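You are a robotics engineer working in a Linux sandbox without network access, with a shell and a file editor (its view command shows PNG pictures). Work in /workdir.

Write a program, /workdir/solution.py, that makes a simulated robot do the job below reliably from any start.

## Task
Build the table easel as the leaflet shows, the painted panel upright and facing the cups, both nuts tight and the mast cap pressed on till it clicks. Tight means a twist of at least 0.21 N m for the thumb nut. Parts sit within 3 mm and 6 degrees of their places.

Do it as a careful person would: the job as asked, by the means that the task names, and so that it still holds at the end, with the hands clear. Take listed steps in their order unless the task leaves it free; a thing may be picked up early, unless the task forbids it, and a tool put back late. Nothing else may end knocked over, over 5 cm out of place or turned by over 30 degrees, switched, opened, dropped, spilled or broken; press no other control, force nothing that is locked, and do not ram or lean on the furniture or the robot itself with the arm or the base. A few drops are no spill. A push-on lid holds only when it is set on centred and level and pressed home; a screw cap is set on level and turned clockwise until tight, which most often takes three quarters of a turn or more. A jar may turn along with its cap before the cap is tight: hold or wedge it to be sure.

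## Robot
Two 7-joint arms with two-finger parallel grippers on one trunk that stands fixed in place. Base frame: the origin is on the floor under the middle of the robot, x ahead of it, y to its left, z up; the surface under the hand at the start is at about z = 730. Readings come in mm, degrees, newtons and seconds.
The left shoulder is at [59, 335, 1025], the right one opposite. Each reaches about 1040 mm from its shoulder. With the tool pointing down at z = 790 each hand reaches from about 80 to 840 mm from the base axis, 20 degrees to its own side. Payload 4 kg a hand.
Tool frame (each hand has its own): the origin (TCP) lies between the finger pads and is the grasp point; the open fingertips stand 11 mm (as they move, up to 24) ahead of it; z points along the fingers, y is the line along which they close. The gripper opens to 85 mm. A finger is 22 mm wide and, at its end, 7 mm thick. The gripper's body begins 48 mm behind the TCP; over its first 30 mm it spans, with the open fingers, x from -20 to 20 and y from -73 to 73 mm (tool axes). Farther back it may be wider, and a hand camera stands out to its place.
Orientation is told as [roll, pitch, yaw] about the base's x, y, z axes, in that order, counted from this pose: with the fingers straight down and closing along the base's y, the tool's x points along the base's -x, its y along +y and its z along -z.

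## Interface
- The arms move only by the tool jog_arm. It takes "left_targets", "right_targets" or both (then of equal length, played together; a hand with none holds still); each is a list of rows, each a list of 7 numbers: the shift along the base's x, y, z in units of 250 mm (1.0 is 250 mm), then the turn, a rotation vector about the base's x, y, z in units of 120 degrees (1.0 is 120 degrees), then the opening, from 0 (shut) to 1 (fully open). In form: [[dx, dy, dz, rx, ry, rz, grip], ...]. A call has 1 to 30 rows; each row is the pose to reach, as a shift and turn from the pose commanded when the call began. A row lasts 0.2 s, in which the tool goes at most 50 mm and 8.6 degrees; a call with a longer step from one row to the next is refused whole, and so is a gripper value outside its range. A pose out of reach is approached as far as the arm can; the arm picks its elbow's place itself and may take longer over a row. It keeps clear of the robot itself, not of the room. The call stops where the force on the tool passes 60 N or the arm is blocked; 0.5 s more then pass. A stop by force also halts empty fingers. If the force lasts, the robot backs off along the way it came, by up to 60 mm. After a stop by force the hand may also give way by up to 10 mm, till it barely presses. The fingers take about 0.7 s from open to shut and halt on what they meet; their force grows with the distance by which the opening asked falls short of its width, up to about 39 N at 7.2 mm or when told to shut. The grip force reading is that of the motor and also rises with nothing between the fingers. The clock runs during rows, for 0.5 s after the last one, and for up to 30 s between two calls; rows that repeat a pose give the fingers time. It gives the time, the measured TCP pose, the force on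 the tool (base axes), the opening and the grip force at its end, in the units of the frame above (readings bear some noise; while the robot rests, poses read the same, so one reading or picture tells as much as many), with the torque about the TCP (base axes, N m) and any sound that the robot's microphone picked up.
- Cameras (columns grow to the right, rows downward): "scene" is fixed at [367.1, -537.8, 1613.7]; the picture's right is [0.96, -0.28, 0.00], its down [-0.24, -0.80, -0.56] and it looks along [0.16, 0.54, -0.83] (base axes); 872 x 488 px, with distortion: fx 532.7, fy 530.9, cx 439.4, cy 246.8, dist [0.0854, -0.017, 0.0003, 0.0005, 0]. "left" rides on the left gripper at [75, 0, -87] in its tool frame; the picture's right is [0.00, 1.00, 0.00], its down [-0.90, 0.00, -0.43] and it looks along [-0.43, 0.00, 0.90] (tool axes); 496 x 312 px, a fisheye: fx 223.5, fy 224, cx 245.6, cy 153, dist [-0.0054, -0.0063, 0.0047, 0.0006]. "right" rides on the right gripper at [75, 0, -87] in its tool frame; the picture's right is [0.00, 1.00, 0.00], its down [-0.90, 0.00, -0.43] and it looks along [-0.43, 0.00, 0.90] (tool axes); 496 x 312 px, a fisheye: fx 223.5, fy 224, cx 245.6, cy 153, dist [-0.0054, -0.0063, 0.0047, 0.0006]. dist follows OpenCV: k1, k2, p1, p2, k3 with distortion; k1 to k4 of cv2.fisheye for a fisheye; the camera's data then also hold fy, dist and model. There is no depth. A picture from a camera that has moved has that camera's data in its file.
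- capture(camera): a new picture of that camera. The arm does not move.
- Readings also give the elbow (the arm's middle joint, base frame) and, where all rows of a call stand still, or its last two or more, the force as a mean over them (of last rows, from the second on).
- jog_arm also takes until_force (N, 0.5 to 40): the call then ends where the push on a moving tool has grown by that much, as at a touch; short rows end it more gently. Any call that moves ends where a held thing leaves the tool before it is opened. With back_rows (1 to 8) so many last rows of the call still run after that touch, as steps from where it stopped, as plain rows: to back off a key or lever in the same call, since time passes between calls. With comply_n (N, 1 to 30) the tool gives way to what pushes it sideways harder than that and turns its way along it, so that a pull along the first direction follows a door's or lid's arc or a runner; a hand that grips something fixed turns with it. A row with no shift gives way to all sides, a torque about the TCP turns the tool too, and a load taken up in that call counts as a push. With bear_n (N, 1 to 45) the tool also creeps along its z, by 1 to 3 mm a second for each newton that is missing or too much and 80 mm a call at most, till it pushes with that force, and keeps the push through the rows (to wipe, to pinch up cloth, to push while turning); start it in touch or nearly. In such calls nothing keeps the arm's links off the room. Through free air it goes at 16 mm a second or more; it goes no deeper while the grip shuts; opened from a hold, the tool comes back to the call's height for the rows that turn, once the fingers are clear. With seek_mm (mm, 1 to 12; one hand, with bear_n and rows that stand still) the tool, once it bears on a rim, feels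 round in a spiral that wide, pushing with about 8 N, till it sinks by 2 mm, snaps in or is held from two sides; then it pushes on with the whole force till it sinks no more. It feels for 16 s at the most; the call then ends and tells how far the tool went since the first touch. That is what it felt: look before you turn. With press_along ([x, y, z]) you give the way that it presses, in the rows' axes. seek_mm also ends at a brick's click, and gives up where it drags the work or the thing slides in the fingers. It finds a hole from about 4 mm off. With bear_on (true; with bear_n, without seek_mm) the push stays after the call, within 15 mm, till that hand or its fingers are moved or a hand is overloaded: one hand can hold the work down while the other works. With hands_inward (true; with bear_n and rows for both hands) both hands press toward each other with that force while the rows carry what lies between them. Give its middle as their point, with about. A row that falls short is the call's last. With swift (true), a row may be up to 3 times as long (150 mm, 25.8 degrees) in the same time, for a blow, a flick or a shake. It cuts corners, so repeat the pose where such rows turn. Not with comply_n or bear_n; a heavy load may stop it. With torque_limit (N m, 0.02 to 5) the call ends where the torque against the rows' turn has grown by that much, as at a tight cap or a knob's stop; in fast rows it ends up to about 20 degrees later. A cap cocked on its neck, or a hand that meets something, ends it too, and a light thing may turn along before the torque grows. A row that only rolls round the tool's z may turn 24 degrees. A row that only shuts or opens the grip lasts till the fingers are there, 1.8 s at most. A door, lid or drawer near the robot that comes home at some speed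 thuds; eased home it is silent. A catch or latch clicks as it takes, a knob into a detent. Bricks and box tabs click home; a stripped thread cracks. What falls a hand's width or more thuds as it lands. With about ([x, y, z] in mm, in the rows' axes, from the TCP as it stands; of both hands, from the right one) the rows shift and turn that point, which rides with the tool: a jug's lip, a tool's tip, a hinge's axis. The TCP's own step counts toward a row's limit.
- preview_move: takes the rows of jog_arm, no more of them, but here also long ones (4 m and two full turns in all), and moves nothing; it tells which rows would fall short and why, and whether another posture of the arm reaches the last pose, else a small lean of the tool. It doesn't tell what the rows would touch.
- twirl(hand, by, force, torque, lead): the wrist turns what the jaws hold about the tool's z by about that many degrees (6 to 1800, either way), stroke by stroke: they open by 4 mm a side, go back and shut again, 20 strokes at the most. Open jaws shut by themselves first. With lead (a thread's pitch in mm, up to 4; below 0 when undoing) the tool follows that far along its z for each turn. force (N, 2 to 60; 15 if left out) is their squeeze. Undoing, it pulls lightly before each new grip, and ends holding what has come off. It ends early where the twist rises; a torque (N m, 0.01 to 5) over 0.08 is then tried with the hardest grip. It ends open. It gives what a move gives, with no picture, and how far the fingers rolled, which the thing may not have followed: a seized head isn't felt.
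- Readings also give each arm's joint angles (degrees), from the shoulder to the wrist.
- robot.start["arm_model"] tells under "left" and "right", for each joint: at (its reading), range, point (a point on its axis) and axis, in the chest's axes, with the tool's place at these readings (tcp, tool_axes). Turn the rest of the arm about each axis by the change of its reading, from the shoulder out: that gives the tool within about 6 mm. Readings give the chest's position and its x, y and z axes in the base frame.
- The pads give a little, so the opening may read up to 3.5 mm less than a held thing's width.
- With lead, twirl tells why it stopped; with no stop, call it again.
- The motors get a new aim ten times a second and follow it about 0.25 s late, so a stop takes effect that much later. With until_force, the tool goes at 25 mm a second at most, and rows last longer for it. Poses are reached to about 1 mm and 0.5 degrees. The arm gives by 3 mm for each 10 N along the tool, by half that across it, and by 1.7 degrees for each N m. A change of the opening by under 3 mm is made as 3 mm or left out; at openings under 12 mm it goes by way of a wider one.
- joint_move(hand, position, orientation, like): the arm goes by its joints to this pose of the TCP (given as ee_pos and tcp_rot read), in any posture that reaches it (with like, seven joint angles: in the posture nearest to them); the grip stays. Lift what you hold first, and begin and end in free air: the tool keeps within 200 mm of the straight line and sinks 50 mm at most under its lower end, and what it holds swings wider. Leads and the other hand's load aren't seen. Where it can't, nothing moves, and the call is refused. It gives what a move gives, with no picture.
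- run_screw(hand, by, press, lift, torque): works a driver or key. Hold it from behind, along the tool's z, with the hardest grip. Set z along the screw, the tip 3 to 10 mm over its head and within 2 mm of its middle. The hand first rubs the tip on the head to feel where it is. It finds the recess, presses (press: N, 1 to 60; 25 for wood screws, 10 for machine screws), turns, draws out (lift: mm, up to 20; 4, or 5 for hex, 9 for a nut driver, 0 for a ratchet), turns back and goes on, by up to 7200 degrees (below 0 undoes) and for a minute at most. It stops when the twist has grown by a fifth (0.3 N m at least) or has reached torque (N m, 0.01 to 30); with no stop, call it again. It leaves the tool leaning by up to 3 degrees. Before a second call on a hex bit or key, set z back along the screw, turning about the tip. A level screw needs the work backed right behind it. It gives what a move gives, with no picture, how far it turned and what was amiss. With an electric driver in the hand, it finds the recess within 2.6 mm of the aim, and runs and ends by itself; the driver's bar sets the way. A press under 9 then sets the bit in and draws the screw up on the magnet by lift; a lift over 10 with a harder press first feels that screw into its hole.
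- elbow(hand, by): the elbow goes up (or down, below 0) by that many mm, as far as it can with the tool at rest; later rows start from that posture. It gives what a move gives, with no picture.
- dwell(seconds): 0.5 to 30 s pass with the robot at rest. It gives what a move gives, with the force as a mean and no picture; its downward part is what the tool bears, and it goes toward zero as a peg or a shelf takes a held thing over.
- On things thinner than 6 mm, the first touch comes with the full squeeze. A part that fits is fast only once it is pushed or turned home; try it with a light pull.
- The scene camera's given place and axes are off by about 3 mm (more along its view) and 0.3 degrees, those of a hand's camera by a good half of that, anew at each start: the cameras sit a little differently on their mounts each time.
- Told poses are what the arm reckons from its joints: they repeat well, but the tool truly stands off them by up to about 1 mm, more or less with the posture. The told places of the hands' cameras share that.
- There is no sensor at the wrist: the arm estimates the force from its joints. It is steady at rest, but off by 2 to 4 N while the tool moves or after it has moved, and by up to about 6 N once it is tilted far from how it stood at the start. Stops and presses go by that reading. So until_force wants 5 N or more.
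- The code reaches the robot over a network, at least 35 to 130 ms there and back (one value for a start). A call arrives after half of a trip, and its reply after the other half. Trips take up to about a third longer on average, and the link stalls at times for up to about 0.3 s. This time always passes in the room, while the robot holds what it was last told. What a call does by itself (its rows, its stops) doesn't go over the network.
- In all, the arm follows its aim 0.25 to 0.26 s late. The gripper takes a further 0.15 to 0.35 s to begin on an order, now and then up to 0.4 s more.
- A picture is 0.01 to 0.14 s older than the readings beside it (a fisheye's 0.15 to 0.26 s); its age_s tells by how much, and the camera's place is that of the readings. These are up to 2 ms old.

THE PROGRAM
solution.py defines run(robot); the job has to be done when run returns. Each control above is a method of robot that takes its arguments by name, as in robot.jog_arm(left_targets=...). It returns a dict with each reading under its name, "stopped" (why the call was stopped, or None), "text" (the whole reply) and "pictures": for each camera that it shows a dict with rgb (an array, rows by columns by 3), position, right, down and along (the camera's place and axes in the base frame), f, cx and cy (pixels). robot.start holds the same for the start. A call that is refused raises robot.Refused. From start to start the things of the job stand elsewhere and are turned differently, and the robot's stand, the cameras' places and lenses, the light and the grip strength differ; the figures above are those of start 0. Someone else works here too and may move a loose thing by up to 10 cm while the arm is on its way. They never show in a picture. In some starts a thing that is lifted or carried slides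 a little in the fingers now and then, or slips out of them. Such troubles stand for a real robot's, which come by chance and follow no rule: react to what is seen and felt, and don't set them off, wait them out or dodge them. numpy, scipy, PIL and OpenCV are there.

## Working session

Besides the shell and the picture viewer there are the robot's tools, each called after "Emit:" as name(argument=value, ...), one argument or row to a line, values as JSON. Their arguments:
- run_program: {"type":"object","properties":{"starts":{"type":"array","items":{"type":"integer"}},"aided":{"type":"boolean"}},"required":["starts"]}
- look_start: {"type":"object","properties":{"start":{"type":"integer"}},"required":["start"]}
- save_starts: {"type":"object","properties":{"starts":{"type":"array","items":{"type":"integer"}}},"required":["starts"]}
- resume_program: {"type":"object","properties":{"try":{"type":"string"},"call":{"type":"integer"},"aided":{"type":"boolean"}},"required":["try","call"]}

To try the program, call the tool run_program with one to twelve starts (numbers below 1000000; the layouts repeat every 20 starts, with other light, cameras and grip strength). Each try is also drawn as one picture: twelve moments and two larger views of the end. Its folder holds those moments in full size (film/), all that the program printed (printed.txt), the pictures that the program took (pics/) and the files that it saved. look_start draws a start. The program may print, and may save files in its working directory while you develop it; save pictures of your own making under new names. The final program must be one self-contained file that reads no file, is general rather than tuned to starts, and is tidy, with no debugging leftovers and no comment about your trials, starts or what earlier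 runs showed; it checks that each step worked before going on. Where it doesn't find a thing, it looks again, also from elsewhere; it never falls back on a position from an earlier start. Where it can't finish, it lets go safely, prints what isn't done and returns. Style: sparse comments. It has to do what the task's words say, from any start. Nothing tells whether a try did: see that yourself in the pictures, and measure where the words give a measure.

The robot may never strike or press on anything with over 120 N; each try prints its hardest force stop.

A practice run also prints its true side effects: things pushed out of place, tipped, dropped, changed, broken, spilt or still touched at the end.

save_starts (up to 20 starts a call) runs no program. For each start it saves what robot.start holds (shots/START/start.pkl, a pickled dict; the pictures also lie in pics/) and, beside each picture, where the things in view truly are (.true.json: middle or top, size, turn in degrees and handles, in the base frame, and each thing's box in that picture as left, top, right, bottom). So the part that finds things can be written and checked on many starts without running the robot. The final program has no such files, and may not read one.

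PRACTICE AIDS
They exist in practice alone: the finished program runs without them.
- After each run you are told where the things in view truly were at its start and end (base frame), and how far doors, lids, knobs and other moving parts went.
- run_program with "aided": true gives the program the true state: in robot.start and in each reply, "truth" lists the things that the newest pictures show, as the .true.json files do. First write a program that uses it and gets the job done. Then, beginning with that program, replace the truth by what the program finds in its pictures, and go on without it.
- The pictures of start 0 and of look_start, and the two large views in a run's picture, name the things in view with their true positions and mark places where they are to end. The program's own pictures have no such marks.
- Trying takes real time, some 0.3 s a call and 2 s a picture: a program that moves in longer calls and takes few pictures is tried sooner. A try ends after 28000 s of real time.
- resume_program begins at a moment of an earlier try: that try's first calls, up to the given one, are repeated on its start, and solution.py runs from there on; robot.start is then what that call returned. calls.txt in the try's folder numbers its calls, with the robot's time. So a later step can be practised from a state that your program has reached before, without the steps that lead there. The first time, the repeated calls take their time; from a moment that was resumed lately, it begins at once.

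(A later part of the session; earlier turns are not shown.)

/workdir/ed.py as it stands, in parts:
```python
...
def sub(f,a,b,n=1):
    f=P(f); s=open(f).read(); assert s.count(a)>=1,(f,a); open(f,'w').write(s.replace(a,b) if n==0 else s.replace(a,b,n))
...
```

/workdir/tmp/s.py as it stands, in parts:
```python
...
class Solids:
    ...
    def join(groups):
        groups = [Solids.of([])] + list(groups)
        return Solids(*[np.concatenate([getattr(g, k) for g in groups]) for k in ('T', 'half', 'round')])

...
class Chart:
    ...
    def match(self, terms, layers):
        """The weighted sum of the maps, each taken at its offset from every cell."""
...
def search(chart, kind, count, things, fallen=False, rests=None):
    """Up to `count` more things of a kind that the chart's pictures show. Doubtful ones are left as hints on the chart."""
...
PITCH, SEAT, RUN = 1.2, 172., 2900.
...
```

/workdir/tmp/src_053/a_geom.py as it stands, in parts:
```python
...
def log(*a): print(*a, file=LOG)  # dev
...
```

```bash
cd /workdir && sed -n 135,210p runs/054_start131/log.txt | cut -c1-200; echo; sed -n 190,215p runs/054_start137/log.txt | cut -c1-200; grep -n "^RUN\|^PITCH\|TWIST *[,=]" src/*.py
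```

```text
347 sight #[65] washer m0.33 upright m0.66 rail m0.78 hold [-0.  0. -0.  0. -0. -0.] site [0.2 0.  0.  0.  0.  0. ]
   home False left -1.3 off [0.2 0.2 0. ] [-0.2 -0.7  1.3] [0.23 0.01 0.01]
355 done #[66] washer m0.54 [-0.1  0.1 -0.   0.  -0.  -0.1]
== ('nut', -1) t=354.9 cpu=61 mem=176
   travel right 8 3.0s [  8.  38. -39. 120.  41.  36. 134.] [  8.  38. -39. 120.  42.  36. 133.] every row is in reach
   travel right 41 10.3s [  7.  40.   9. 125. -62.  52. -64.] [  7.  40.   9. 125. -62.  51. -64.] every row is in reach
368 inspect #[67, 68] nut m0.82
plan ('nut', -1) right w26.7 [0.  0.  8.5] c14.9 (z[ 0.4 -0.2 -0.9] x[-0.9 -0.4 -0.3] s285) (z[-0.4  0.4 -0.9] x[-0.6  0.6  0.5] s669) [41. 41.]
   travel right 41 11.9s [ 91.  31.  30. 138.  37.  18. 102.] [ 91.  31.  31. 138.  36.  18. 103.] every row is in reach
380 take #[69] nut m0.78 [ 0.3 -0.1  0.1 -0.1  0.5 -0. ]
   grip 28.1 26.7 [ 0.49  0.7  -0.17  0.07  0.07 -0.07] [ 0.49  0.6  -0.17]
   travel right 14 3.8s [ 15.  53.  19.  40. -38. 108. 129.] [ 15.  53.  18.  40. -37. 108. 128.] every row is in reach
390 sight #[71] nut m0.73 upright m0.00 rail m0.72 washer m0.76 hold [-0.1 -0.3 -0.1 -0.   0.  -0. ] site [-0.2 -0.2 -0.   0.   0.   0. ]
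392 sight #[72] nut m0.73 upright m0.42 rail m0.74 washer m0.00 hold [-0.1  0.  -0.1  0.   0.   0. ] site [-0.1 -0.1 -0.   0.   0.   0. ]
   home False left -0.0 off [ 0.5 -0.   0. ] [ 1.9 -1.4  1.7] [0.   0.29 0.09]
   turn 90 of 90 False [0.   0.29 0.09] [ 0.52 -0.13 -0.08] [-0.2 -0.5  1.8] [553.4 -93.2 972.8] 27.6
403 done #[73] nut m0.66 [-0.2  0.8  0.  -0.   0.   0.1]
   travel right 10 3.3s [  7.  20.  47.  77. -15.  89. 158.] [  7.  20.  46.  77. -14.  89. 158.] every row is in reach
   unwound right [  7.  20.  46.  77. -14.  89. 158.] [-43.  19. -27.  75.   9.  87. 136.] 4.1s (0.37416573867737285, 0.29999999999809657)
   wrench right 0 300
   travel right 10 3.2s [  9.  41. -37.  63.  23.  83. 115.] [  9.  41. -36.  63.  23.  83. 115.] every row is in reach
   turn 300 of 300 False [ 0.19 -0.07  0.08] [-0.02  0.07 -0.04] [ 0.8 -1.7  0.1] [560.2 -84.  974.6] 28.1
   turn 279 of 279 False [ 0.2   0.18 -0.05] [0.24 0.13 0.04] [ 0.6 -1.9 -0.2] [560.7 -84.8 973.5] 28.1
   turn 279 of 279 False [ 0.23 -0.04 -0.07] [ 0.18 -0.09  0.06] [ 0.1 -1.1  0.2] [561.1 -85.  972.2] 27.6
   turn 279 of 279 False [ 0.22  0.19 -0.05] [ 0.21 -0.09  0.  ] [ 0.5 -2.6  0.1] [560.5 -84.6 972. ] 27.3
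   turn 279 of 279 False [0.1  0.06 0.05] [0.2  0.25 0.03] [ 1.1 -2.1  0.9] [560.8 -84.5 970.6] 27.6
   turn 279 of 279 False [ 0.23  0.13 -0.01] [0.01 0.2  0.22] [ 1.9 -1.3  1.9] [561.  -84.7 970. ] 28.1
   turn 279 of 279 False [0.31 0.   0.2 ] [ 0.2   0.09 -0.03] [ 1.4 -2.9  0.5] [560.6 -84.2 968.5] 27.3
   STOP stopped in row 7 (right hand): the torque grew by the amount asked; the commanded pose is now the measured one []
   turn 107 of 300 True [0.4  0.18 0.1 ] [ 0.01  0.22 -0.17] [ 1.9 -3.   0.7] [560.8 -85.6 968.9] 27.6
   STOP stopped in row 2 (right hand): the torque grew by the amount asked; the commanded pose is now the measured one []
   turn 0 of 279 True [ 0.41 -0.05  0.  ] [ 0.3   0.08 -0.08] [ 1.3 -2.   0.7] [560.4 -84.  968.1] 27.3
   STOP stopped in row 3 (right hand): the torque grew by the amount asked; the commanded pose is now the measured one []
   turn 21 of 279 True [0.36 0.21 0.1 ] [ 0.35  0.12 -0.02] [ 2.  -2.6  1.3] [560.1 -84.3 967.9] 27.6
   twirl ['fingers rolled: 8.0', 'strokes: 2', 'stopped: the twist at the wrist rose to the torque asked for']
553 tight #[74] nut m0.55 2100.000000000002
   travel right 4 1.7s [ 62.  28.  60.  91. -45.  71. -23.] [ 63.  28.  60.  91. -45.  70. -23.] every row is in reach
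   travel right 19 4.7s [  4.  20.  43.  77. -13.  88. 157.] [  4.  19.  42.  77. -13.  88. 157.] every row is in reach
   unwound right [  4.  19.  42.  77. -13.  88. 157.] [-43.  20. -28.  75.   9.  88. 136.] 4.0s (0.5000000000000796, 0.17325543476293281)
   travel left 10 2.9s [ 20.  22.   1.  87. -19.  60. 139.] [ 20.  22.  -0.  87. -18.  60. 138.] every row is in reach
566 review #[75, 76] base m0.75 upright m0.73 upright m0.64 peg m0.00 peg m0.00 ledge m0.61 rail m0.76 washer m0.00 washer m0.42 nut m0.70
== ('nut', 1) t=566.0 cpu=68 mem=176
   travel left 10 4.2s [-10.  17.  20.  76.  -6.  87. 150.] [-10.  17.  21.  77.  -6.  87. 150.] every row is in reach
   travel right 7 2.2s [-31.  43. -21.  96.  21.  44. 120.] [-31.  44. -21.  96.  21.  44. 120.] every row is in reach
   travel right 7 2.3s [-79.  61. -56. 115.  28.  14. 170.] [-80.  63. -59. 115.  38.  16. 160.] every row is in reach
575 inspect #[77, 78] nut m0.79
plan ('nut', 1) right w26.7 [0.  0.  8.5] c14.4 (z[-0.   0.9 -0.5] x[0.1 0.5 0.9] s607) (z[ 0.4  0.2 -0.9] x[-0.8 -0.4 -0.5] s543) [41. 41.]
   travel right 12 3.9s [-63.  82. -48.  59.   2.  88. 119.] [-63.  83. -49.  59.   3.  89. 118.] every row is in reach
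579 take #[79] nut m0.75 [-0.4  0.6  0.   0.1 -0.  -0.2]
   grip 27.6 26.7 [-0.05 -0.48 -0.39 -0.05 -0.01 -0.17] [-0.05 -0.48 -0.39]
   travel right 26 6.8s [ 19.  40. -45.  76.  49.  51. 136.] [ 19.  41. -46.  76.  50.  52. 135.] every row is in reach
591 sight #[81] nut m0.77 upright m0.67 rail m0.85 washer m0.54 hold [-0.5 -0.1 -0.2  0.   0.3  0. ] site [-0.3 -0.4 -0.   0.   0.   0. ]
593 sight #[82] nut m0.75 upright m0.71 rail m0.81 washer m0.55 hold [ 0. -0.  0.  0. -0. -0.] site [-0.1  0.1 -0.   0.   0.   0. ]
   home False left 0.9 off [ 0.3 -0.2  0. ] [-0.8 -1.   2.1] [ 0.25 -0.03  0.12]
   turn 82 of 82 False [ 0.25 -0.03  0.12] [0.69 0.09 0.4 ] [ 0.6 -3.8  4.6] [552.1 103.  974.3] 27.6
604 done #[83] nut m0.78 [ 0.3  0.4 -0.1 -0.   0.  -0.4]
   travel right 15 4.6s [-35.  18. -15.  75.   5.  87. 140.] [-36.  18. -17.  76.   5.  87. 140.] every row is in reach
   wrench left 0 300
   travel left 28 7.3s [  51.   42.   56.   67.  -34.   87. -106.] [  52.   43.   57.   67.  -34.   87. -106.] every row is in reach
   turn 300 of 300 False [-0.01 -0.07 -0.03] [-0.02 -0.11  0.01] [-0.3 -0.6 -1.1] [559.3  95.7 974.4] 27.3
   turn 279 of 279 False [ 0.26 -0.18  0.06] [-0.18 -0.1  -0.02] [ 0.1  0.8 -1.3] [559.1  95.  973.9] 27.3
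   turn 279 of 279 False [-0.01 -0.32  0.06] [ 0.02 -0.06  0.13] [-0.1  0.3 -0.5] [559.3  95.3 972.6] 27.6
   turn 279 of 279 False [0.04 0.13 0.06] [ 0.02 -0.09  0.  ] [ 0.  -0.4 -0.5] [559.4  95.5 971.4] 28.1
   turn 279 of 279 False [ 0.12 -0.07  0.12] [ 0.06 -0.11 -0.15] [-0.5 -1.4 -0.6] [559.2  95.5 970.5] 27.3
   STOP stopped in row 4 (left hand): the torque grew by the amount asked; the commanded pose is now the measured one []
   turn 64 of 279 True [ 0.21 -0.15 -0.15] [0.06 0.01 0.08] [-0.4 -1.7  0. ] [559.5  95.4 970.2] 27.3
   STOP stopped in row 3 (left hand): the torque grew by the amount asked; the commanded pose is now the measured one []
   turn 43 of 279 True [ 0.04  0.04 -0.15] [0.03 0.01 0.1 ] [-0.2 -0.9 -0.4] [559.2  95.6 970.3] 27.6
   twirl ['fingers rolled: 120.0', 'strokes: 2']
   twirl ['fingers rolled: 120.0', 'strokes: 2']
   twirl ['fingers rolled: 120.0', 'strokes: 2']
   twirl ['fingers rolled: 120.0', 'strokes: 2']
762 tight #[84] nut m0.36 1521.4285714285732
   travel left 4 1.9s [ -7.  46. -54.  62.  17.  80. 143.] [ -7.  46. -54.  61.  16.  81. 143.] every row is in reach
   travel left 6 2.1s [ 36.  37. -31.  66.  38.  85.  84.] [ 36.  37. -31.  66.  38.  85.  84.] every row is in reach
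766 review #[85, 86] base m0.72 upright m0.73 upright m0.60 peg m0.00 peg m0.00 ledge m0.71 rail m0.72 washer m0.00 washer m0.06 nut m0.69 nut m0.09

   wrench left 0 300
   travel left 29 7.6s [  27.   47.   37.   49.  -26.   91. -116.] [  26.   47.   37.   49.  -26.   91. -116.] every row is in reach
   turn 300 of 300 False [-0.1   0.22 -0.14] [-0.14  0.23 -0.05] [0.5 1.3 1.2] [654.4 194.8 974.7] 27.6
   turn 279 of 279 False [-0.06  0.54 -0.15] [-0.11  0.48 -0.21] [1.5 1.7 0.9] [654.6 195.  973.9] 27.2
   turn 279 of 279 False [-0.28  0.52  0.03] [ 0.09  0.32 -0.06] [ 1.1  0.5 -1. ] [654.9 194.4 972.8] 27.6
   turn 279 of 279 False [-0.37  0.15 -0.1 ] [-0.07  0.29 -0.26] [ 0.7  1.4 -1.6] [655.1 195.4 971.5] 28.1
   STOP stopped in row 5 (left hand): the torque grew by the amount asked; the commanded pose is now the measured one []
   turn 107 of 279 True [-0.05  0.27 -0.22] [-0.03  0.38 -0.27] [ 1.4  0.7 -0.5] [655.  194.6 971.2] 27.6
   STOP stopped in row 6 (left hand): the torque grew by the amount asked; the commanded pose is now the measured one []
   turn 129 of 279 True [-0.15  0.52 -0.25] [0.13 0.29 0.01] [ 1.6 -0.6 -0.4] [654.6 194.8 970.6] 26.8
   turn 279 of 279 False [-0.1   0.34 -0.04] [-0.08  0.04 -0.11] [-0.2  1.5 -0.4] [654.7 194.8 969.8] 27.2
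   turn 279 of 279 False [-0.2   0.19 -0.16] [ 0.24  0.18 -0.3 ] [ 0.1 -1.2  0.8] [655.  194.7 968.8] 27.2
   turn 279 of 279 False [ 0.07  0.07 -0.15] [-0.34  0.   -0.1 ] [1.9 1.  0.8] [655.7 195.3 968.2] 27.2
   STOP stopped in row 12 (left hand): the torque grew by the amount asked; the commanded pose is now the measured one []
   turn 236 of 279 True [-0.03  0.25  0.  ] [-0.02  0.25 -0.03] [3.2 1.  1.1] [655.5 194.1 967.9] 27.6
   turn 279 of 279 False [ 0.15  0.19 -0.01] [-0.06  0.27 -0.04] [ 1.9  0.2 -0.1] [654.7 194.  967.9] 28.1
   STOP stopped in row 2 (left hand): the torque grew by the amount asked; the commanded pose is now the measured one []
   turn 0 of 300 True [ 0.18  0.19 -0.24] [ 0.06  0.02 -0.19] [ 1.5 -0.8 -0.1] [655.3 194.7 968.5] 28.1
   STOP stopped in row 8 (left hand): the torque grew by the amount asked; the commanded pose is now the measured one []
   turn 150 of 300 True [ 0.19 -0.14 -0.07] [-0.09  0.1  -0.12] [ 1.5  1.6 -1. ] [655.1 196.6 968.7] 27.6
   STOP stopped in row 8 (left hand): the torque grew by the amount asked; the commanded pose is now the measured one []
   turn 150 of 279 True [-0.04  0.24 -0.02] [-0.1   0.46 -0.18] [ 2.6  0.9 -1.4] [655.4 195.9 968. ] 28.1
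   miss [-0.59  0.39  0.42  0.23 -0.22  0.67]
   twirl ['fingers rolled: 120.0', 'strokes: 2']
   twirl ['fingers rolled: 1.0', 'strokes: 2', 'stopped: the twist at the wrist rose to the torque asked for']
855 tight #[80] nut m0.23 3021.4285714285725
src/i_job.py:12:PITCH, SEAT, RUN = 1.2, 172., 2900.
src/i_job.py:13:TWIST = .25
```

```bash
cd /workdir; python - <<'P'
import glob,re
for f in sorted(glob.glob('runs/0[2-5]*_start*/log.txt')):
    r=f.split('/')[1]
    if r[:3] not in ('028','030','037','040','054'): continue
    cur=None
    for l in open(f):
        if 'wrench' in l: cur=[l.split()[1][0]+l.split()[2]+'/'+l.split()[3]]; tot=0
        elif cur is not None:
            m=re.match(r'\s+turn (\d+) of (\d+) (\w+)',l)
            if m:
                tot+=int(m[1])
                if m[3]=='True': cur.append(str(tot))
            elif 'twirl' in l: cur.append('T'+re.search(r'rolled: (\d+)',l)[1]+('!' if 'twist' in l else ''))
            elif ' tight ' in l:
                print(r[9:],' '.join(cur),'|',tot); cur=None
P
```

```text
80 r0/300 2100 2100 2100 T8! | 2100
80 l0/300 2166 2187 2208 T2! | 2208
81 r0/300 2103 2103 2124 T11! | 2124
81 l0/300 21 2059 2102 T1! | 2102
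82 l0/300 2188 2209 2681 2788 2981 T17! | 2981
82 l0/300 2188 2231 2381 2381 2617 2617 2617 T2! | 2617
83 l0/300 622 944 2103 2146 T11! | 2146
83 l0/300 2185 2463 2484 T2! | 2484
84 r0/300 664 942 2184 2205 2269 T2! | 2269
84 l0/300 2142 2163 T2! | 2163
85 r0/300 2081 2081 T2! | 2081
85 l0/300 2124 2145 2145 T0! | 2145
86 r0/300 1737 2101 2101 T22! | 2101
86 l0/300 1307 1842 2228 2292 2292 T2! | 2292
87 l0/200 511 822 2089 2089 T2! | 2089
87 l0/300 2144 2144 2165 T0! | 2165
88 r0/300 2124 2124 2124 T2! | 2124
88 l0/300 728 2077 2077 T1! | 2077
89 l0/300 2100 2100 2100 T2! | 2100
89 l0/300 2187 2208 2229 T1! | 2229
90 l0/300 2081 2102 2102 T8! | 2102
90 l0/300 2163 2184 T2! | 2184
91 r0/300 2167 2167 2167 T2! | 2167
91 l0/300 2120 2120 T0! | 2120
100 r0/300 2164 2164 T2! | 2164
100 l0/300 2165 2208 2208 T2! | 2208
101 r0/300 2079 2079 T2! | 2079
101 l0/300 2143 2143 2143 T2! | 2143
102 l0/300 2187 2187 2208 T2! | 2208
102 l0/300 2167 2188 2209 T1! | 2209
103 l0/300 2166 2766 2873 2916 T11! | 2916
103 l0/300 2185 2206 T1! | 2206
92 r0/300 2081 2102 2123 T11! | 2123
92 l0/300 193 536 1995 2166 2187 2273 T1! | 2273
93 l0/200 2244 2266 T41! | 2266
93 l0/300 2338 2381 T2! | 2381
94 r0/300 2100 2229 2529 2572 T2! | 2572
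94 l0/300 386 1050 1414 2314 2314 T2! | 2314
95 r0/300 2080 2187 2230 2230 T2! | 2230
95 l0/300 2122 2143 2207 T17! | 2207
96 l14/120 920 1072 2120 2128 2160 2168 2176 | 2176
96 l0/300 2186 2807 2850 T21! | 2850
97 l0/300 2100 2100 2100 T2! | 2100
97 l0/300 2124 2145 2166 T2! | 2166
98 l0/300 2081 2102 2145 T12! | 2145
98 l0/300 2228 2549 2613 T22! | 2613
99 l0/300 2100 2121 2121 T12! | 2121
99 l0/300 2142 2163 T18! | 2163
104 r0/300 2103 2296 2467 2831 T18! | 3110
104 l0/300 2120 T1! | 3148
105 r0/300 2100 2143 T12! | 2143
105 l0/300 2103 2124 2145 T2! | 2145
106 r0/300 2081 2102 T2! | 2102
106 l0/300 2185 2185 T2! | 2185
107 l0/200 2089 2089 T2! | 2089
107 l0/300 2145 2145 2145 T0! | 2145
108 r0/300 2124 2124 2124 T2! | 2124
108 l0/300 2078 2228 2228 2228 T2! | 2228
109 l0/300 1993 2122 2143 2164 T8! | 2164
109 l0/300 772 2123 2144 2165 T2! | 2165
110 l0/300 2078 2078 2099 T2! | 2099
110 l0/300 2163 2184 T0! | 2184
111 r0/300 2081 2081 2081 T2! | 2081
111 l0/300 1371 2099 2099 2099 T2! | 2099
112 r0/300 2102 2123 2144 T12! | 2144
112 l0/300 2206 2227 2248 T2! | 2248
113 l0/200 2067 2067 T12! | 2067
113 l0/300 2145 2188 2209 T32! | 2209
114 r0/300 2079 2100 T11! | 2100
114 l0/300 2121 2121 T1! | 2121
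115 r0/300 965 2080 2101 2122 T22! | 2122
115 l0/300 1778 2314 2314 2335 T22! | 2335
116 l14/120 2112 2120 2128 2136 2144 | 2144
116 l0/300 2166 2187 2208 T2! | 2208
117 l0/200 133 2089 2156 2156 T12! | 2156
117 l0/300 2166 2166 2209 T2! | 2209
119 l0/300 2078 2078 2078 T2! | 2078
119 l0/300 2142 2163 T1! | 2163
120 r0/300 2121 2442 2463 T22! | 2463
120 l0/300 2145 2274 2767 2788 T17! | 3088
121 r0/300 1222 2101 2165 2186 T2! | 2186
121 l0/300 943 2636 2679 2722 T2! | 2722
122 l0/300 2166 2166 2187 T2! | 2187
122 l0/300 2166 2166 2187 T2! | 2187
123 l0/300 386 472 493 536 2099 2120 T2! | 2120
123 l0/300 2163 2184 T0! | 2184
124 r0/300 2078 2078 2078 T2! | 2078
124 l0/300 2078 2078 2078 T2! | 2078
125 r0/200 2113 2113 2113 T2! | 2113
125 l0/300 901 1051 1695 2103 2124 2145 T0! | 2145
127 l0/200 2133 2133 2133 T2! | 2133
127 l0/300 2145 2166 2187 T0! | 2187
128 r0/300 2185 2228 T12! | 2228
128 l0/300 2081 2424 2424 T22! | 2424
129 l0/300 2250 2271 2292 T2! | 2292
129 l0/300 2123 2144 2165 T2! | 2165
130 l0/300 2081 2081 2102 T2! | 2102
130 l0/300 2185 2185 T0! | 2185
131 r0/300 2081 2081 2102 T8! | 2102
131 l0/300 1480 1523 T120 T120 T120 T120 | 1523
132 r0/300 1372 2080 2101 2122 T11! | 2122
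132 l0/300 2228 2249 2270 T11! | 2270
133 l0/200 778 2111 2155 2177 T2! | 2177
133 l0/300 1822 2015 2079 2122 T2! | 2122
134 r0/300 300 2079 2100 2121 T18! | 2121
134 l0/300 2186 2186 T2! | 2186
135 r0/300 2100 2121 2142 T22! | 2142
135 l0/300 857 1028 1328 1435 2142 2142 2163 T22! | 2163
136 l14/120 768 944 1112 1264 1688 1952 2096 2112 2120 2128 2136 | 2136
136 l0/300 471 2229 2229 T2! | 2229
137 l0/200 1400 2089 2289 2289 T12! | 2289
137 l0/300 1244 1373 2446 2725 2875 3025 T120 T1! | 3025
138 l0/300 64 2081 2102 T12! | 2102
138 l0/300 343 2142 2142 T2! | 2142
139 l0/300 2185 2206 T12! | 2206
139 l0/300 2163 2163 T2! | 2163
```

```bash
cd /workdir && cat ed.py | head -20 && python - <<'P'
from ed import sub
sub('i',"if total > RUN or stops > 1 and total > RUN / 2:","if total > RUN or stops > (1 if total > .7 * RUN else 5):")
sub('i',"""            for _ in range(4):
                reply = self.robot.twirl""","""            for _ in range(12):
                reply = self.robot.twirl""")
P
cat endv.py; K=3,2 C=6 S=250 python endv.py 054 128 129 130 131 132 133 134 135 136 137 138 139; grep -h "pegs" runs/054_start*/log.txt | cut -c1-120
```

```text
def P(f): return '/workdir/src/'+[n for n in __import__('os').listdir('/workdir/src') if n.startswith(f)][0]
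def sub(f,a,b,n=1):
    f=P(f); s=open(f).read(); assert s.count(a)>=1,(f,a); open(f,'w').write(s.replace(a,b) if n==0 else s.replace(a,b,n))
def cut(f,a,b,new):
    f=P(f); s=open(f).read(); i=s.index(a); j=s.index(b,i+1); open(f,'w').write(s[:i]+new+s[j:])
# endv.py RUN starts.. : crops of the last hand pictures around the easel -> tmp/a.png
import sys,glob,os,json,cv2,numpy as np
OFF={0:(50,0),1:(0,0),2:(0,100),3:(-50,100),4:(-100,-100),5:(-50,0),6:(-50,0),12:(-50,0),7:(50,50),13:(50,50),17:(50,50),8:(-50,-50),11:(-50,-50),9:(50,100),10:(-100,100),14:(70,-50),15:(0,0),16:(70,50),18:(0,50),19:(-50,100)}
K=[int(k) for k in os.environ.get('K','2,1').split(',')]; S=int(os.environ.get('S',320)); C=int(os.environ.get('C',6))
ims=[]
for n in sys.argv[2:]:
    names=sorted(glob.glob('runs/%s_start%s/pics/*.png'%(sys.argv[1],n)),key=lambda s:int(os.path.basename(s).split('_')[0]))
    names=[x for x in names if 'scene' not in x]
    o=OFF[int(n)%20]; p=np.array([590+o[0],55+o[1],880.])
    for k in K:
        f=names[-k]; c=json.load(open(f[:-3]+'json')); im=cv2.imread(f)
        q=np.array([c[a] for a in('right','down','along')])@(p-c['position']); r=np.hypot(*q[:2]); uv=q[:2]/r*np.arctan2(r,q[2])*c['f']+[c['cx'],c['cy']]
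        h=int(150*224/np.linalg.norm(q)); im=cv2.resize(cv2.getRectSubPix(im,(2*h,2*h),tuple(map(float,uv))),(S,S),interpolation=cv2.INTER_CUBIC)
        cv2.putText(im,n,(4,18),0,.6,(0,0,255),2); ims.append(im)
while len(ims)%C: ims.append(ims[0]*0)
cv2.imwrite('tmp/a.png',np.vstack([np.hstack(ims[i:i+C]) for i in range(0,len(ims),C)]))
215 pegs #[41] peg m0.47 peg m0.39 [-0.61 -0.09  0.79] [-0.05465443322448665, 0.4967478197973769]
283 pegs #[47] peg m0.59 peg m0.46 [-0.74  0.08  0.67] [-0.307479676756284, 0.3222700973671738]
299 pegs #[52] peg m0.49 peg m0.46 [-0.63  0.01  0.78] [0.9438783091361405, 0.8474230885127554]
356 pegs #[58] peg m0.62 peg m0.49 [-0.6  -0.43  0.67] [-0.1779040162347733, 3.6120449698999026]
244 pegs #[46] peg m0.49 peg m0.49 [-0.62  0.01  0.78] [0.20200948624227946, 0.13807051891235564]
306 pegs #[52] peg m0.47 peg m0.51 [-0.42  0.55  0.72] [-0.004757089060756133, 1.439938174048707]
204 pegs #[44] peg m0.58 peg m0.51 [-0.62  0.    0.78] [0.28013426838406336, 0.48766621246011665]
255 pegs #[50] peg m0.43 peg m0.49 [-0.78 -0.15  0.61] [0.8628796421345435, 0.00821545445988548]
224 pegs #[41] peg m0.61 peg m0.57 [-0.63  0.01  0.78] [0.02197040281327272, 0.5586706889387125]
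285 pegs #[47] peg m0.62 peg m0.49 [-0.78 -0.16  0.61] [0.6244604209434701, 0.13895710852474244]
160 pegs #[36] peg m0.44 peg m0.46 [-0.62  0.01  0.78] [0.4629490993497354, 0.02672007536226746]
211 pegs #[42] peg m0.38 peg m0.55 [-0.62 -0.36  0.7 ] [0.016378176374853816, 0.24027170057925362]
208 pegs #[42] peg m0.51 peg m0.51 [-0.63  0.01  0.78] [0.22598365421803804, 0.5352247583223735]
255 pegs #[48] peg m0.39 peg m0.52 [-0.73 -0.24  0.64] [-0.037985521377482324, 0.2990566478203162]
154 pegs #[36] peg m0.48 peg m0.48 [-0.62  0.    0.78] [0.7291340577741703, 0.327276977384557]
209 pegs #[42] peg m0.44 peg m0.54 [-0.78 -0.15  0.61] [0.8383937834544559, 0.08501061118477553]
221 pegs #[47] peg m0.49 peg m0.48 [-0.62  0.    0.79] [0.0925350687588989, 0.21463984861849686]
269 pegs #[53] peg m0.18 peg m0.54 [-0.78 -0.25  0.57] [-0.00988621660714694, 0.11116954990086349]
159 pegs #[36] peg m0.40 peg m0.47 [-0.62  0.    0.78] [0.44459778780364545, 0.4450294330717259]
210 pegs #[42] peg m0.56 peg m0.55 [-0.77  0.14  0.62] [0.295334596467776, -0.15936729514611161]
220 pegs #[40] peg m0.49 peg m0.42 [-0.62 -0.01  0.78] [-0.005913164514795995, 0.39776925748027153]
267 pegs #[46] peg m0.38 peg m0.42 [-0.62 -0.36  0.7 ] [0.44088061006437446, 1.0480498503914721]
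246 pegs #[45] peg m0.54 peg m0.48 [-0.62 -0.    0.78] [-0.013118284089976097, 0.3309161478166607]
317 pegs #[51] peg m0.36 peg m0.46 [-0.48  0.56  0.67] [-0.44439967390260027, 0.4111367937741154]
```

View /workdir/tmp/a.png

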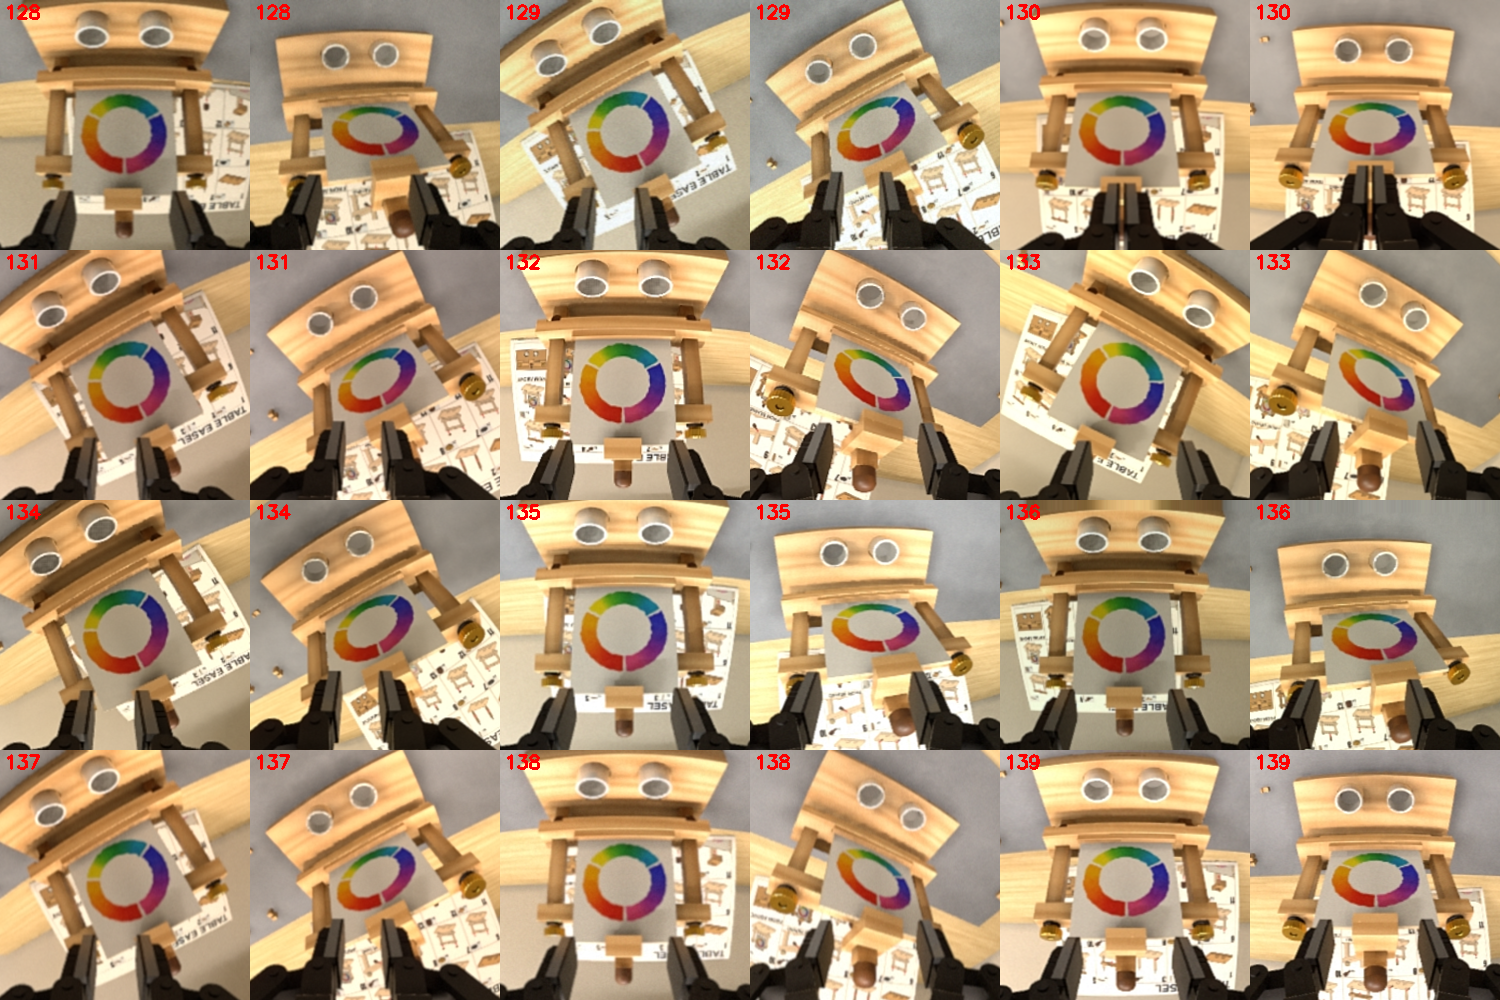

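```bash
cd /workdir && grep -n "def see_pegs" -A75 src/i_job.py | cut -c1-190; bash lg.sh 054_start129 "('ledge'" 170 | head -40
```

```text
694:    def see_pegs(self):
695-        """Measures the pegs that are to bear the ledge, and gives the picture."""
696-        pegs, busy = [self.fitted['peg', side] for side in SIDES], sum(arm.side for arm in self.arms if arm.thing)
697-        for distance, rise in ((250, 1), (280, .3), (330, 1)) if busy else ((200, 1), (250, 1)):
698-            view = self.vantage(place(self.base.T, [-50, 0, 25]), distance, side=unit(Z * rise - X - Y * busy / 2))
699-            if view and self.follow_easel([view], pegs):
700-                self.note('pegs', [view], pegs, unit(view.T[:3, 3] - self.base.T[:3, 3]), [self.proud(s) for s in SIDES])  # dev
701-                return view
702-
703-    def check_pegs(self):
704-        """Makes sure that the pegs which are to bear the ledge have stayed in."""
705-        view = self.see_pegs()
706-        for side in SIDES if view else ():
707-            if not self.vouch(('peg', side), view) or self.proud(side) > 5:
708-                self.fit(('peg', side))
709-                self.redone.discard(('ledge', 0))
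710-
711-    def lower_ledge(self, arm, site):
712-        """The ledge shakes the posts on its way down. If that has cost it a peg, it is lifted off again."""
713-        self.slide_home(arm, Site('ledge', site.entry, site.final, site.guides, rest=45), 0.)
714-        view = None
715-        with contextlib.suppress(Blocked):
716-            view = self.see_pegs()
717-        with contextlib.suppress(Blocked):
718-            self.park(self.other(arm))
719-        if view and min(merit(self.fitted['peg', side], [view], self.things) for side in SIDES) < .12:
720-            self.redone.add(('ledge', 0))
721-            for T in (site.before(-18), shifted(site.before(-12), Z * 16)):
722-                self.push(arm, T @ inv(arm.hold), 12, 5)
723-                log('   lifted', site.depth(arm.thing.T), arm.force)  # dev
724-            raise Misfit
725-
726-    def engage(self, arm, step):
727-        """Starts a nut on its thread, or the cap on its pin, before it is let go."""
728-        if step[0] == 'nut':
729-            self.turn(arm, arm.thing, 90)
730-        if step[0] == 'cap' and 'snap' not in self.heard:
731-            self.feel(arm, shifted(arm.aim, -Z * 7), 10, 1.5)
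732-            log('   pushed', self.site(*step).short(arm.thing), arm.force)  # dev
733-
734-    def finish(self, arm, step):
735-        thing, kind = arm.thing, step[0]
736-        try:
737-            self.let_go(arm, self.site(*step))
738-        finally:
739-            thing.T = shifted(self.site(*step).final, -Z * 3 * (kind == 'washer'))
740-            self.fitted[step] = thing
741-        view = self.look(arm)
742-        was = thing.T  # dev
743-        self.follow_easel([view], [thing])
744-        self.note('done', [view], [thing], offset(thing.T, was, thing.shape.middle).round(1))  # dev
745-        if self.vouch(step, view) and kind == 'cup':
746-            self.check_cup(step, [view])
747-
748-    def check_cup(self, step, views):
749-        """A cup that stands on its head, or has stuck aslant on the rim, counts as loose again."""
750-        cup = self.fitted[step]
751-        if openness(cup, views) < .9:
752-            views += filter(None, [self.vantage(cup.middle, 170, side=unit(Z - X * .5))])
753-        log('   open %.2f' % openness(cup, views))  # dev
754-        if openness(cup, views) < 0 or step not in self.redone and gap(cup.T, self.site(*step).final)[0] > 2.2:
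755-            log('   redo', gap(cup.T, self.site(*step).final))  # dev
756-            self.redone.add(step)
757-            del self.fitted[step]
758-            self.inspect(cup, 2)
759-
760-    def vouch(self, step, view):
761-        """Whether a fitted part is in its place. If it is not, it is looked for and counts as loose again."""
762-        thing = self.fitted[step]
763-        if not self.present(thing, view):
764-            # A part that turns up nowhere else is merely hard to see.
765-            with contextlib.suppress(Lost):
766-                due, thing.fallen = thing.T, True
767-                self.recover(thing)
768-                if norm(thing.middle - place(due, thing.shape.middle)) < 4:
769-                    thing.T = due
== ('ledge', 0) t=297.0 cpu=60 mem=189
299 pegs #[52] peg m0.49 peg m0.46 [-0.63  0.01  0.78] [0.9438783091361405, 0.8474230885127554]
plan ('ledge', 0) left w50 [ -7. -11.  10.] c8.4 (z[-0.   0.1 -1. ] x[-0.   1.   0.1] s474) (z[ 0.   0.1 -1. ] x[0.  1.  0.1] s641) [64 64]
310 take #[53] ledge m0.50 [-1.9  1.3 -0.1 -0.2  0.2 -0.2]
   grip 49.9 50 [ 0.18 -0.49 -0.59  0.22 -0.09  0.14] [ 0.08 -0.49 -0.59]
   slip? 0.72 0.32 [ 1.1  0.  -3.2  0.9  0.1  0.2]
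318 sight #[55] ledge m0.30 upright m0.00 upright m0.66 hold [ 0.2  0.2  0.3  0.1 -0.1  0.1] site [-1.8  0.  -0.   0.   0.   0.2]
320 sight #[56] ledge m0.39 upright m0.00 upright m0.71 hold [ 0.   0.  -0.1  0.   0.2  0.1] site [ 0.5 -0.1  0.1  0.   0.  -0.2]
   landed True 0.6 0.5 [-0.6  0.9  1.6] [-0.39 -0.23  0.13]
   peck 0.0 -0.8 sunk -0.1 [-0.4  0.1  2. ] [-0.29 -0.07  0.14]
   peck 0.6 -0.1 sunk 0.1 [-1.1  0.1  1.8] [-0.26 -0.03  0.14]
   peck -0.6 -1.3 sunk 0.1 [-1.2  0.8  1.9] [-0.2  -0.14  0.  ]
   peck 1.2 0.7 sunk 5.4 [0.4 0.5 4.6] [-0.37  0.04  0.28]
   drawn 3.8 [-0.7  0.7  0.4] [-0.18 -0.12  0.04]
348 angled #[57] ledge m0.41 False [12.06 13.88] [ 0.8 -0.8  0.5] [-0.05  0.17  0.21]
   home False left -0.6 off [ 1.  -0.5 45. ] [0.7 1.6 0.7] [-0.47 -0.02  0.27]
   moved peg 8 21 64 1 [-3.6  0.   0.1  0.   0.6  0. ]
356 pegs #[58] peg m0.62 peg m0.49 [-0.6  -0.43  0.67] [-0.1779040162347733, 3.6120449698999026]
   home False left -0.1 off [ 0.8 -0.3 -0. ] [-0.1  0.   1.2] [-0.26 -0.17  0.03]
   miss [ 1.69 -0.63  0.84 -0.18 -0.06  0.12]
366 done #[59] ledge m0.50 [-1.   0.1 -0.2 -0.2  0.1 -0.1]
== ('rail', 0) t=365.9 cpu=66 mem=189
plan ('rail', 0) left w26 [ 0.  0. 11.] c5.3 (z[ 0.  0. -1.] x[-1.  0. -0.] s548) (z[-0. -0. -1.] x[ 0.  1. -0.] s667) [40 40]
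373 take #[60] rail m0.73 [-2.7 -0.3 -0.3 -0.   0.1 -0.1]
   grip 26.0 26 [-0.67  0.02 -0.55 -0.05 -0.08 -0.15] [-0.67  0.12 -0.55]
383 sight #[62] rail m0.57 upright m0.00 upright m0.00 hold [ 0.   0.   0.2  0.  -0.1 -0.1] site [-1.9  1.3  0.   0.   0.   0. ]
385 sight #[63] rail m0.56 upright m0.00 upright m0.35 hold [ 0.  0. -0. -0.  0.  0.] site [ 0.1 -0.1 -0.   0.   0.  -0. ]
   home False left 0.6 off [0.3 0.5 0. ] [ 1.4 -0.6  2.7] [-0.25 -0.12  0.17]
394 done #[64] rail m0.63 [ 0.3  0.5 -0.1 -0.   0.  -0.1]
== ('washer', -1) t=393.5 cpu=69 mem=189
plan ('washer', -1) left w22 [0. 0. 2.] c31.6 (z[ 0.1 -0.1 -1. ] x[-0.9  0.5 -0.1] s512) (z[ 0.1 -0.1 -1. ] x[-0.9  0.5 -0.1] s661) [36 36]
397 take #[65] washer m0.57 [-2.3  0.9 -0.3  0.   0.   0. ]
   grip 20.3 22 [ 0.44 -0.08 -0.32  0.06 -0.09 -0.27] [ 0.44  0.02 -0.82]
406 sight #[67] washer m0.19 upright m0.57 rail m0.53 hold [ 0.4  0.   0.3 -0.  -0.1  0. ] site [ 0.5 -0.5 -0.   0.   0.   0. ]
   slip? 0.80 0.41 [ 2.4 -1.4 -2.5 -0.1 -0.1 -0. ]
407 sight #[68] washer m0.10 upright m0.60 rail m0.59 hold [ 0. -0. -0.  0. -0. -0.] site [-0.5  0.   0.1  0.   0.   0. ]
   home False left -1.2 off [ 0.1 -0.2  0. ] [ 2.  -0.2  2.3] [-0.06  0.29  0.16]
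415 done #[69] washer m0.56 [-0.1 -0.4 -0.  -0.  -0.   0.1]
== ('washer', 1) t=415.0 cpu=71 mem=189
plan ('washer', 1) left w22 [0. 0. 2.] c31.5 (z[ 0.1 -0.  -1. ] x[-1.   0.3 -0.1] s552) (z[ 0.1 -0.  -1. ] x[-1.   0.3 -0.1] s615) [36 36]
```

```bash
cd /workdir && sed -n 770,903p src/i_job.py | cut -c1-190; sed -n 1020,1082p src/i_job.py | cut -c1-190
```

```text
                else:
                    del self.fitted[step]
        return step in self.fitted

    def present(self, thing, view):
        """Whether a picture, with up to two more from elsewhere, shows a fitted part in its place."""
        views = [view]
        while merit(thing, views, self.things) < .25:
            view = len(views) < 3 and self.vantage(thing.middle, 120 + thing.shape.radius, views)
            if not view:
                return len(views) < 2
            views.append(view)
            self.follow_easel(views, [thing])
            self.note('again', [view], [thing], merit(thing, views, self.things))  # dev
        return True

    def shove(self, arm, peg, site):
        """Pushes a peg that has just been let go home with the shut fingers, and as much farther as the easel yields."""
        room, beyond = Room([peg]), GIVE[site.guides[0].kind]
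        back = next(d for d in np.arange(0, 40, .5) if room.admits(hand_balls(3), [shifted(arm.aim, -site.way * d)], .5))
        touch = shifted(arm.aim, -site.way * back)
        self.move(arm, shifted(touch, -site.way * 6))
        self.jaws(arm, 3)
        self.push(arm, shifted(touch, site.way * (site.way @ (site.final[:3, 3] - peg.T[:3, 3]) + beyond)), 8, 2)
        log('   shoved', back, bool(self.reply['stopped']), gap(touch, arm.at), arm.force)  # dev
        self.move(arm, shifted(arm.aim, -site.way * 10))

    def proud(self, side):
        """How far a fitted peg was last seen to stand out of its seat."""
        site = self.site('peg', side)
        return site.way @ (site.final[:3, 3] - self.fitted['peg', side].T[:3, 3])

    def reseat(self, side):
        """Pushes a peg back in with a corner of the shut fingers, which also fits under the ledge."""
        peg, corners = self.fitted['peg', side], np.array(list(itertools.product((-11, 11), (-8.5, 8.5), [tip(3)])))

        def tool(R):
            site = self.site('peg', side)
            ahead = corners @ R.T @ site.way
            corner = corners[ahead > ahead.max() - 1].mean(0)
            return pose(place(site.final, -Z * 13.4) - Z * 4.5 - R @ corner, R), site.way

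        room, options, run_up = self.room(None, peg), [], max(14, self.proud(side) + 6)
        for arm, a, b in itertools.product(self.arms, range(-60, 61, 15), (-70, -63, -56) if side else (0, 180)):
            R = self.base.T[:3, :3] @ (rot(Z * a) @ rot(Y * b) @ rot(Z * 180) if side else rot(X * a) @ rot(Z * b)) @ DOWN
            options.append((strain(arm, tool(R)[0]) + abs(a) / 15 + 4 * (peg.middle[1] * arm.side < -60), arm, R))
        for cost, arm, R in sorted(options, key=lambda option: option[0]):
            touch, way = tool(R)
            ready = shifted(touch, -way * run_up)
            if cost < np.inf and room.admits(hand_balls(3), chain([backed(ready), ready, shifted(touch, way * 2)], 5), 1.5):
                self.use(arm)
                self.jaws(arm, 3)
                if self.travel(arm, backed(ready), [ready, shifted(touch, way * 8)]):
                    break
        else:
            log('   no reseat')  # dev
            return
        view, guide = self.look(arm), self.site('peg', side).guides[0]
        if self.follow_easel([view], [guide]):
            touch, way = tool(R)
            ready = shifted(touch, -way * run_up)
            self.move(arm, ready)
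            self.push(arm, shifted(touch, way * GIVE[guide.kind]), 8, 2)
            peg.T = self.site('peg', side).final
            log('   reseat', arm.name, R[:, 2].round(2), bool(self.reply['stopped']), offset(arm.at, touch, np.zeros(3))[:3], arm.force)  # dev
            self.feel(arm, ready, 15)
            self.jog({arm: between(arm.aim, withdrawn(arm, arm.aim))})
            self.note('reseated', [view, self.look(arm)], [peg])  # dev

    def overhead(self, point, lean, yaws):
        """The arms, the nearer first, with tool axes that lean so far toward the shoulder over a point."""
        for arm in sorted(self.arms, key=lambda a: norm(a.shoulder - point)):
            inward = unit((arm.shoulder - point) * [1, 1, 0])
            axes = [rot(cross(Z, inward) * lean) @ swing(-X, inward) @ rot(Z * yaw) @ DOWN for yaw in yaws]
            if arm.stretch(pose(point + Z * 20, axes[0])) < REACH:
                yield from ((arm, R) for R in axes)

    def press(self, cap):
        """Presses the cap home with the fingertips."""
        top = place(cap.T, Z * sum(cap.shape.dome))
        for arm, R in itertools.chain(*(self.overhead(top + Z * 15, lean, (0, 180)) for lean in range(0, 36, 7))):
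            tool = pose(top - R[:, 2] * tip(3), R)
            self.use(arm)
            if self.travel(arm, shifted(tool, Z * 30), [tool]):
                break
        else:
            raise Failed('the cap is out of reach')
        self.jaws(arm, 3)
        for force in (15, 28, 40):
            self.move(arm, shifted(tool, Z * 10))
            self.feel(arm, shifted(tool, -Z * 20), force, 2.5)
            log('   pressed', arm.at[2, 3] - tool[2, 3], arm.force)  # dev
            if 'snap' in self.heard:
                break
        self.move(arm, arm.within_reach(shifted(tool, Z * 40)))
        self.note('pressed', [self.look(arm)], [cap])  # dev
        if 'snap' not in self.heard:
            self.faults.append('the cap has not clicked')
        return True

    def true_up(self, panel):
        """Checks how the panel stands under the clamp, and corrects it."""
        for tries_left in (2, 1, 0):
            view = self.face(panel)
            if view:
                self.follow_lean(panel, [view], self.things)
            final = self.site('panel', 0).final
            miss = panel.middle - place(final, panel.shape.middle)
            self.note('faced', [view] * bool(view), [panel, self.fitted['ledge', 0]], miss)  # dev
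            if norm(miss[:2] * [1, 1.3]) < 2.5 or not tries_left or not self.nudge(panel, final[:3, 1] @ miss):
                break
        if norm(miss[:2]) > 3:
            self.faults.append('the panel stands askew')

    def nudge(self, panel, aside):
        """Pinches the clamped panel, which stands so far aside, and leads it to its place. Tells whether it could."""
        final, room = self.site('panel', 0).final, self.room(None, panel)
        options = [(strain(arm, final @ grip.T) + grip.cost, arm, grip) for arm in self.arms for grip in grips('panel')]
        for cost, arm, grip in sorted(options, key=lambda option: option[0]):
            tool = final @ grip.T
            if cost < np.inf and room.admits(hand_balls(22), [backed(tool, d) for d in range(0, 60, 10)], 4):
                self.use(arm)
                arm.grip = 22
                if self.travel(arm, backed(tool), [tool]):
                    break
        else:
            return False
        self.follow_easel([self.look(arm)])
        final = self.site('panel', 0).final
        tool = shifted(final, final[:3, 1] * aside) @ grip.T
        self.move(arm, backed(tool, 22))
        if not self.push(arm, tool) or gap(arm.at, tool)[0] < 2.5:
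            self.jaws(arm, 0)
            # Held quite plumb, it would tip the mast back.
            self.review()

    def prepare(self):
        """Fetches the parts that would be hard to reach behind the finished easel."""
        for thing in list(self.things):
            x, y, _ = place(inv(self.base.T), thing.middle)
            if thing.kind in KIT and x > 40 and abs(y) < 190:
                with contextlib.suppress(Failed):
                    self.persist(self.restage, lambda: thing)

    def build(self):
        self.survey()
        for thing in self.things:
            thing.views = self.views
        self.note('survey', self.views[2:], [])  # dev
        self.views = []
        self.prepare()
        self.draw_near()
        for step in STEPS:
            if step[0] in SKIP or step in SKIP: continue  # dev
            self.fit(step)
            self.views = []
            for side in SIDES if step[0] == 'cap' else ():
                self.spare(self.reseat, side)
        self.spare(self.true_up, self.fitted['panel', 0])
        views = self.review()
        for thing in self.fitted.values():
            if not self.shown([thing], views) and not self.present(thing, views[-1]):
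                self.faults.append(f'the {thing.kind} is not seen in its place')
            elif thing.kind == 'cup' and openness(thing, views) < -.4:
                self.faults.append('a cup stands upside down')
            if thing.kind == 'cup': log('   open %.2f' % openness(thing, views))  # dev

    def leave(self):
        """Puts down what is still held and takes the hands away."""
        for arm in self.arms if self.mat else ():
            for action in (self.put_back, self.escape):
                with contextlib.suppress(Failed, Astray, self.robot.Refused):
                    if arm.thing:
                        action(arm)
            with contextlib.suppress(Failed, self.robot.Refused):
                self.park(arm)


def describe(way, start, final):  # dev
    def one(T): return '(z%s x%s s%.0f)' % (T[:3, 2].round(1), T[:3, 0].round(1), way.arm.stretch(T))  # dev
    return ' '.join([way.arm.name, 'w%g' % way.grip.width, str(way.grip.spot), 'c%.1f' % way.grip.cost, one(start @ way.taken), one(final @ way.given), str(np.round(way.gapes))])  # dev
# dev
# dev
SKIP = ()  # dev
def run(robot):
    exec(open('/workdir/trial.py').read(), globals(), dict(robot=robot))  # dev
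    builder = Builder(robot)
    try:
        builder.build()
    except Exception as reason:
        log('EXC', __import__('traceback').format_exc())  # dev
        left = dict.fromkeys(kind for kind, side in STEPS if (kind, side) not in builder.fitted)
        builder.faults.append(f'{reason}; still to fit: {", ".join(left) or "nothing"}')
    builder.leave()
    log('END', builder.reply['t'], builder.faults)  # dev
    for fault in builder.faults:
        print('Not done:', fault)
```

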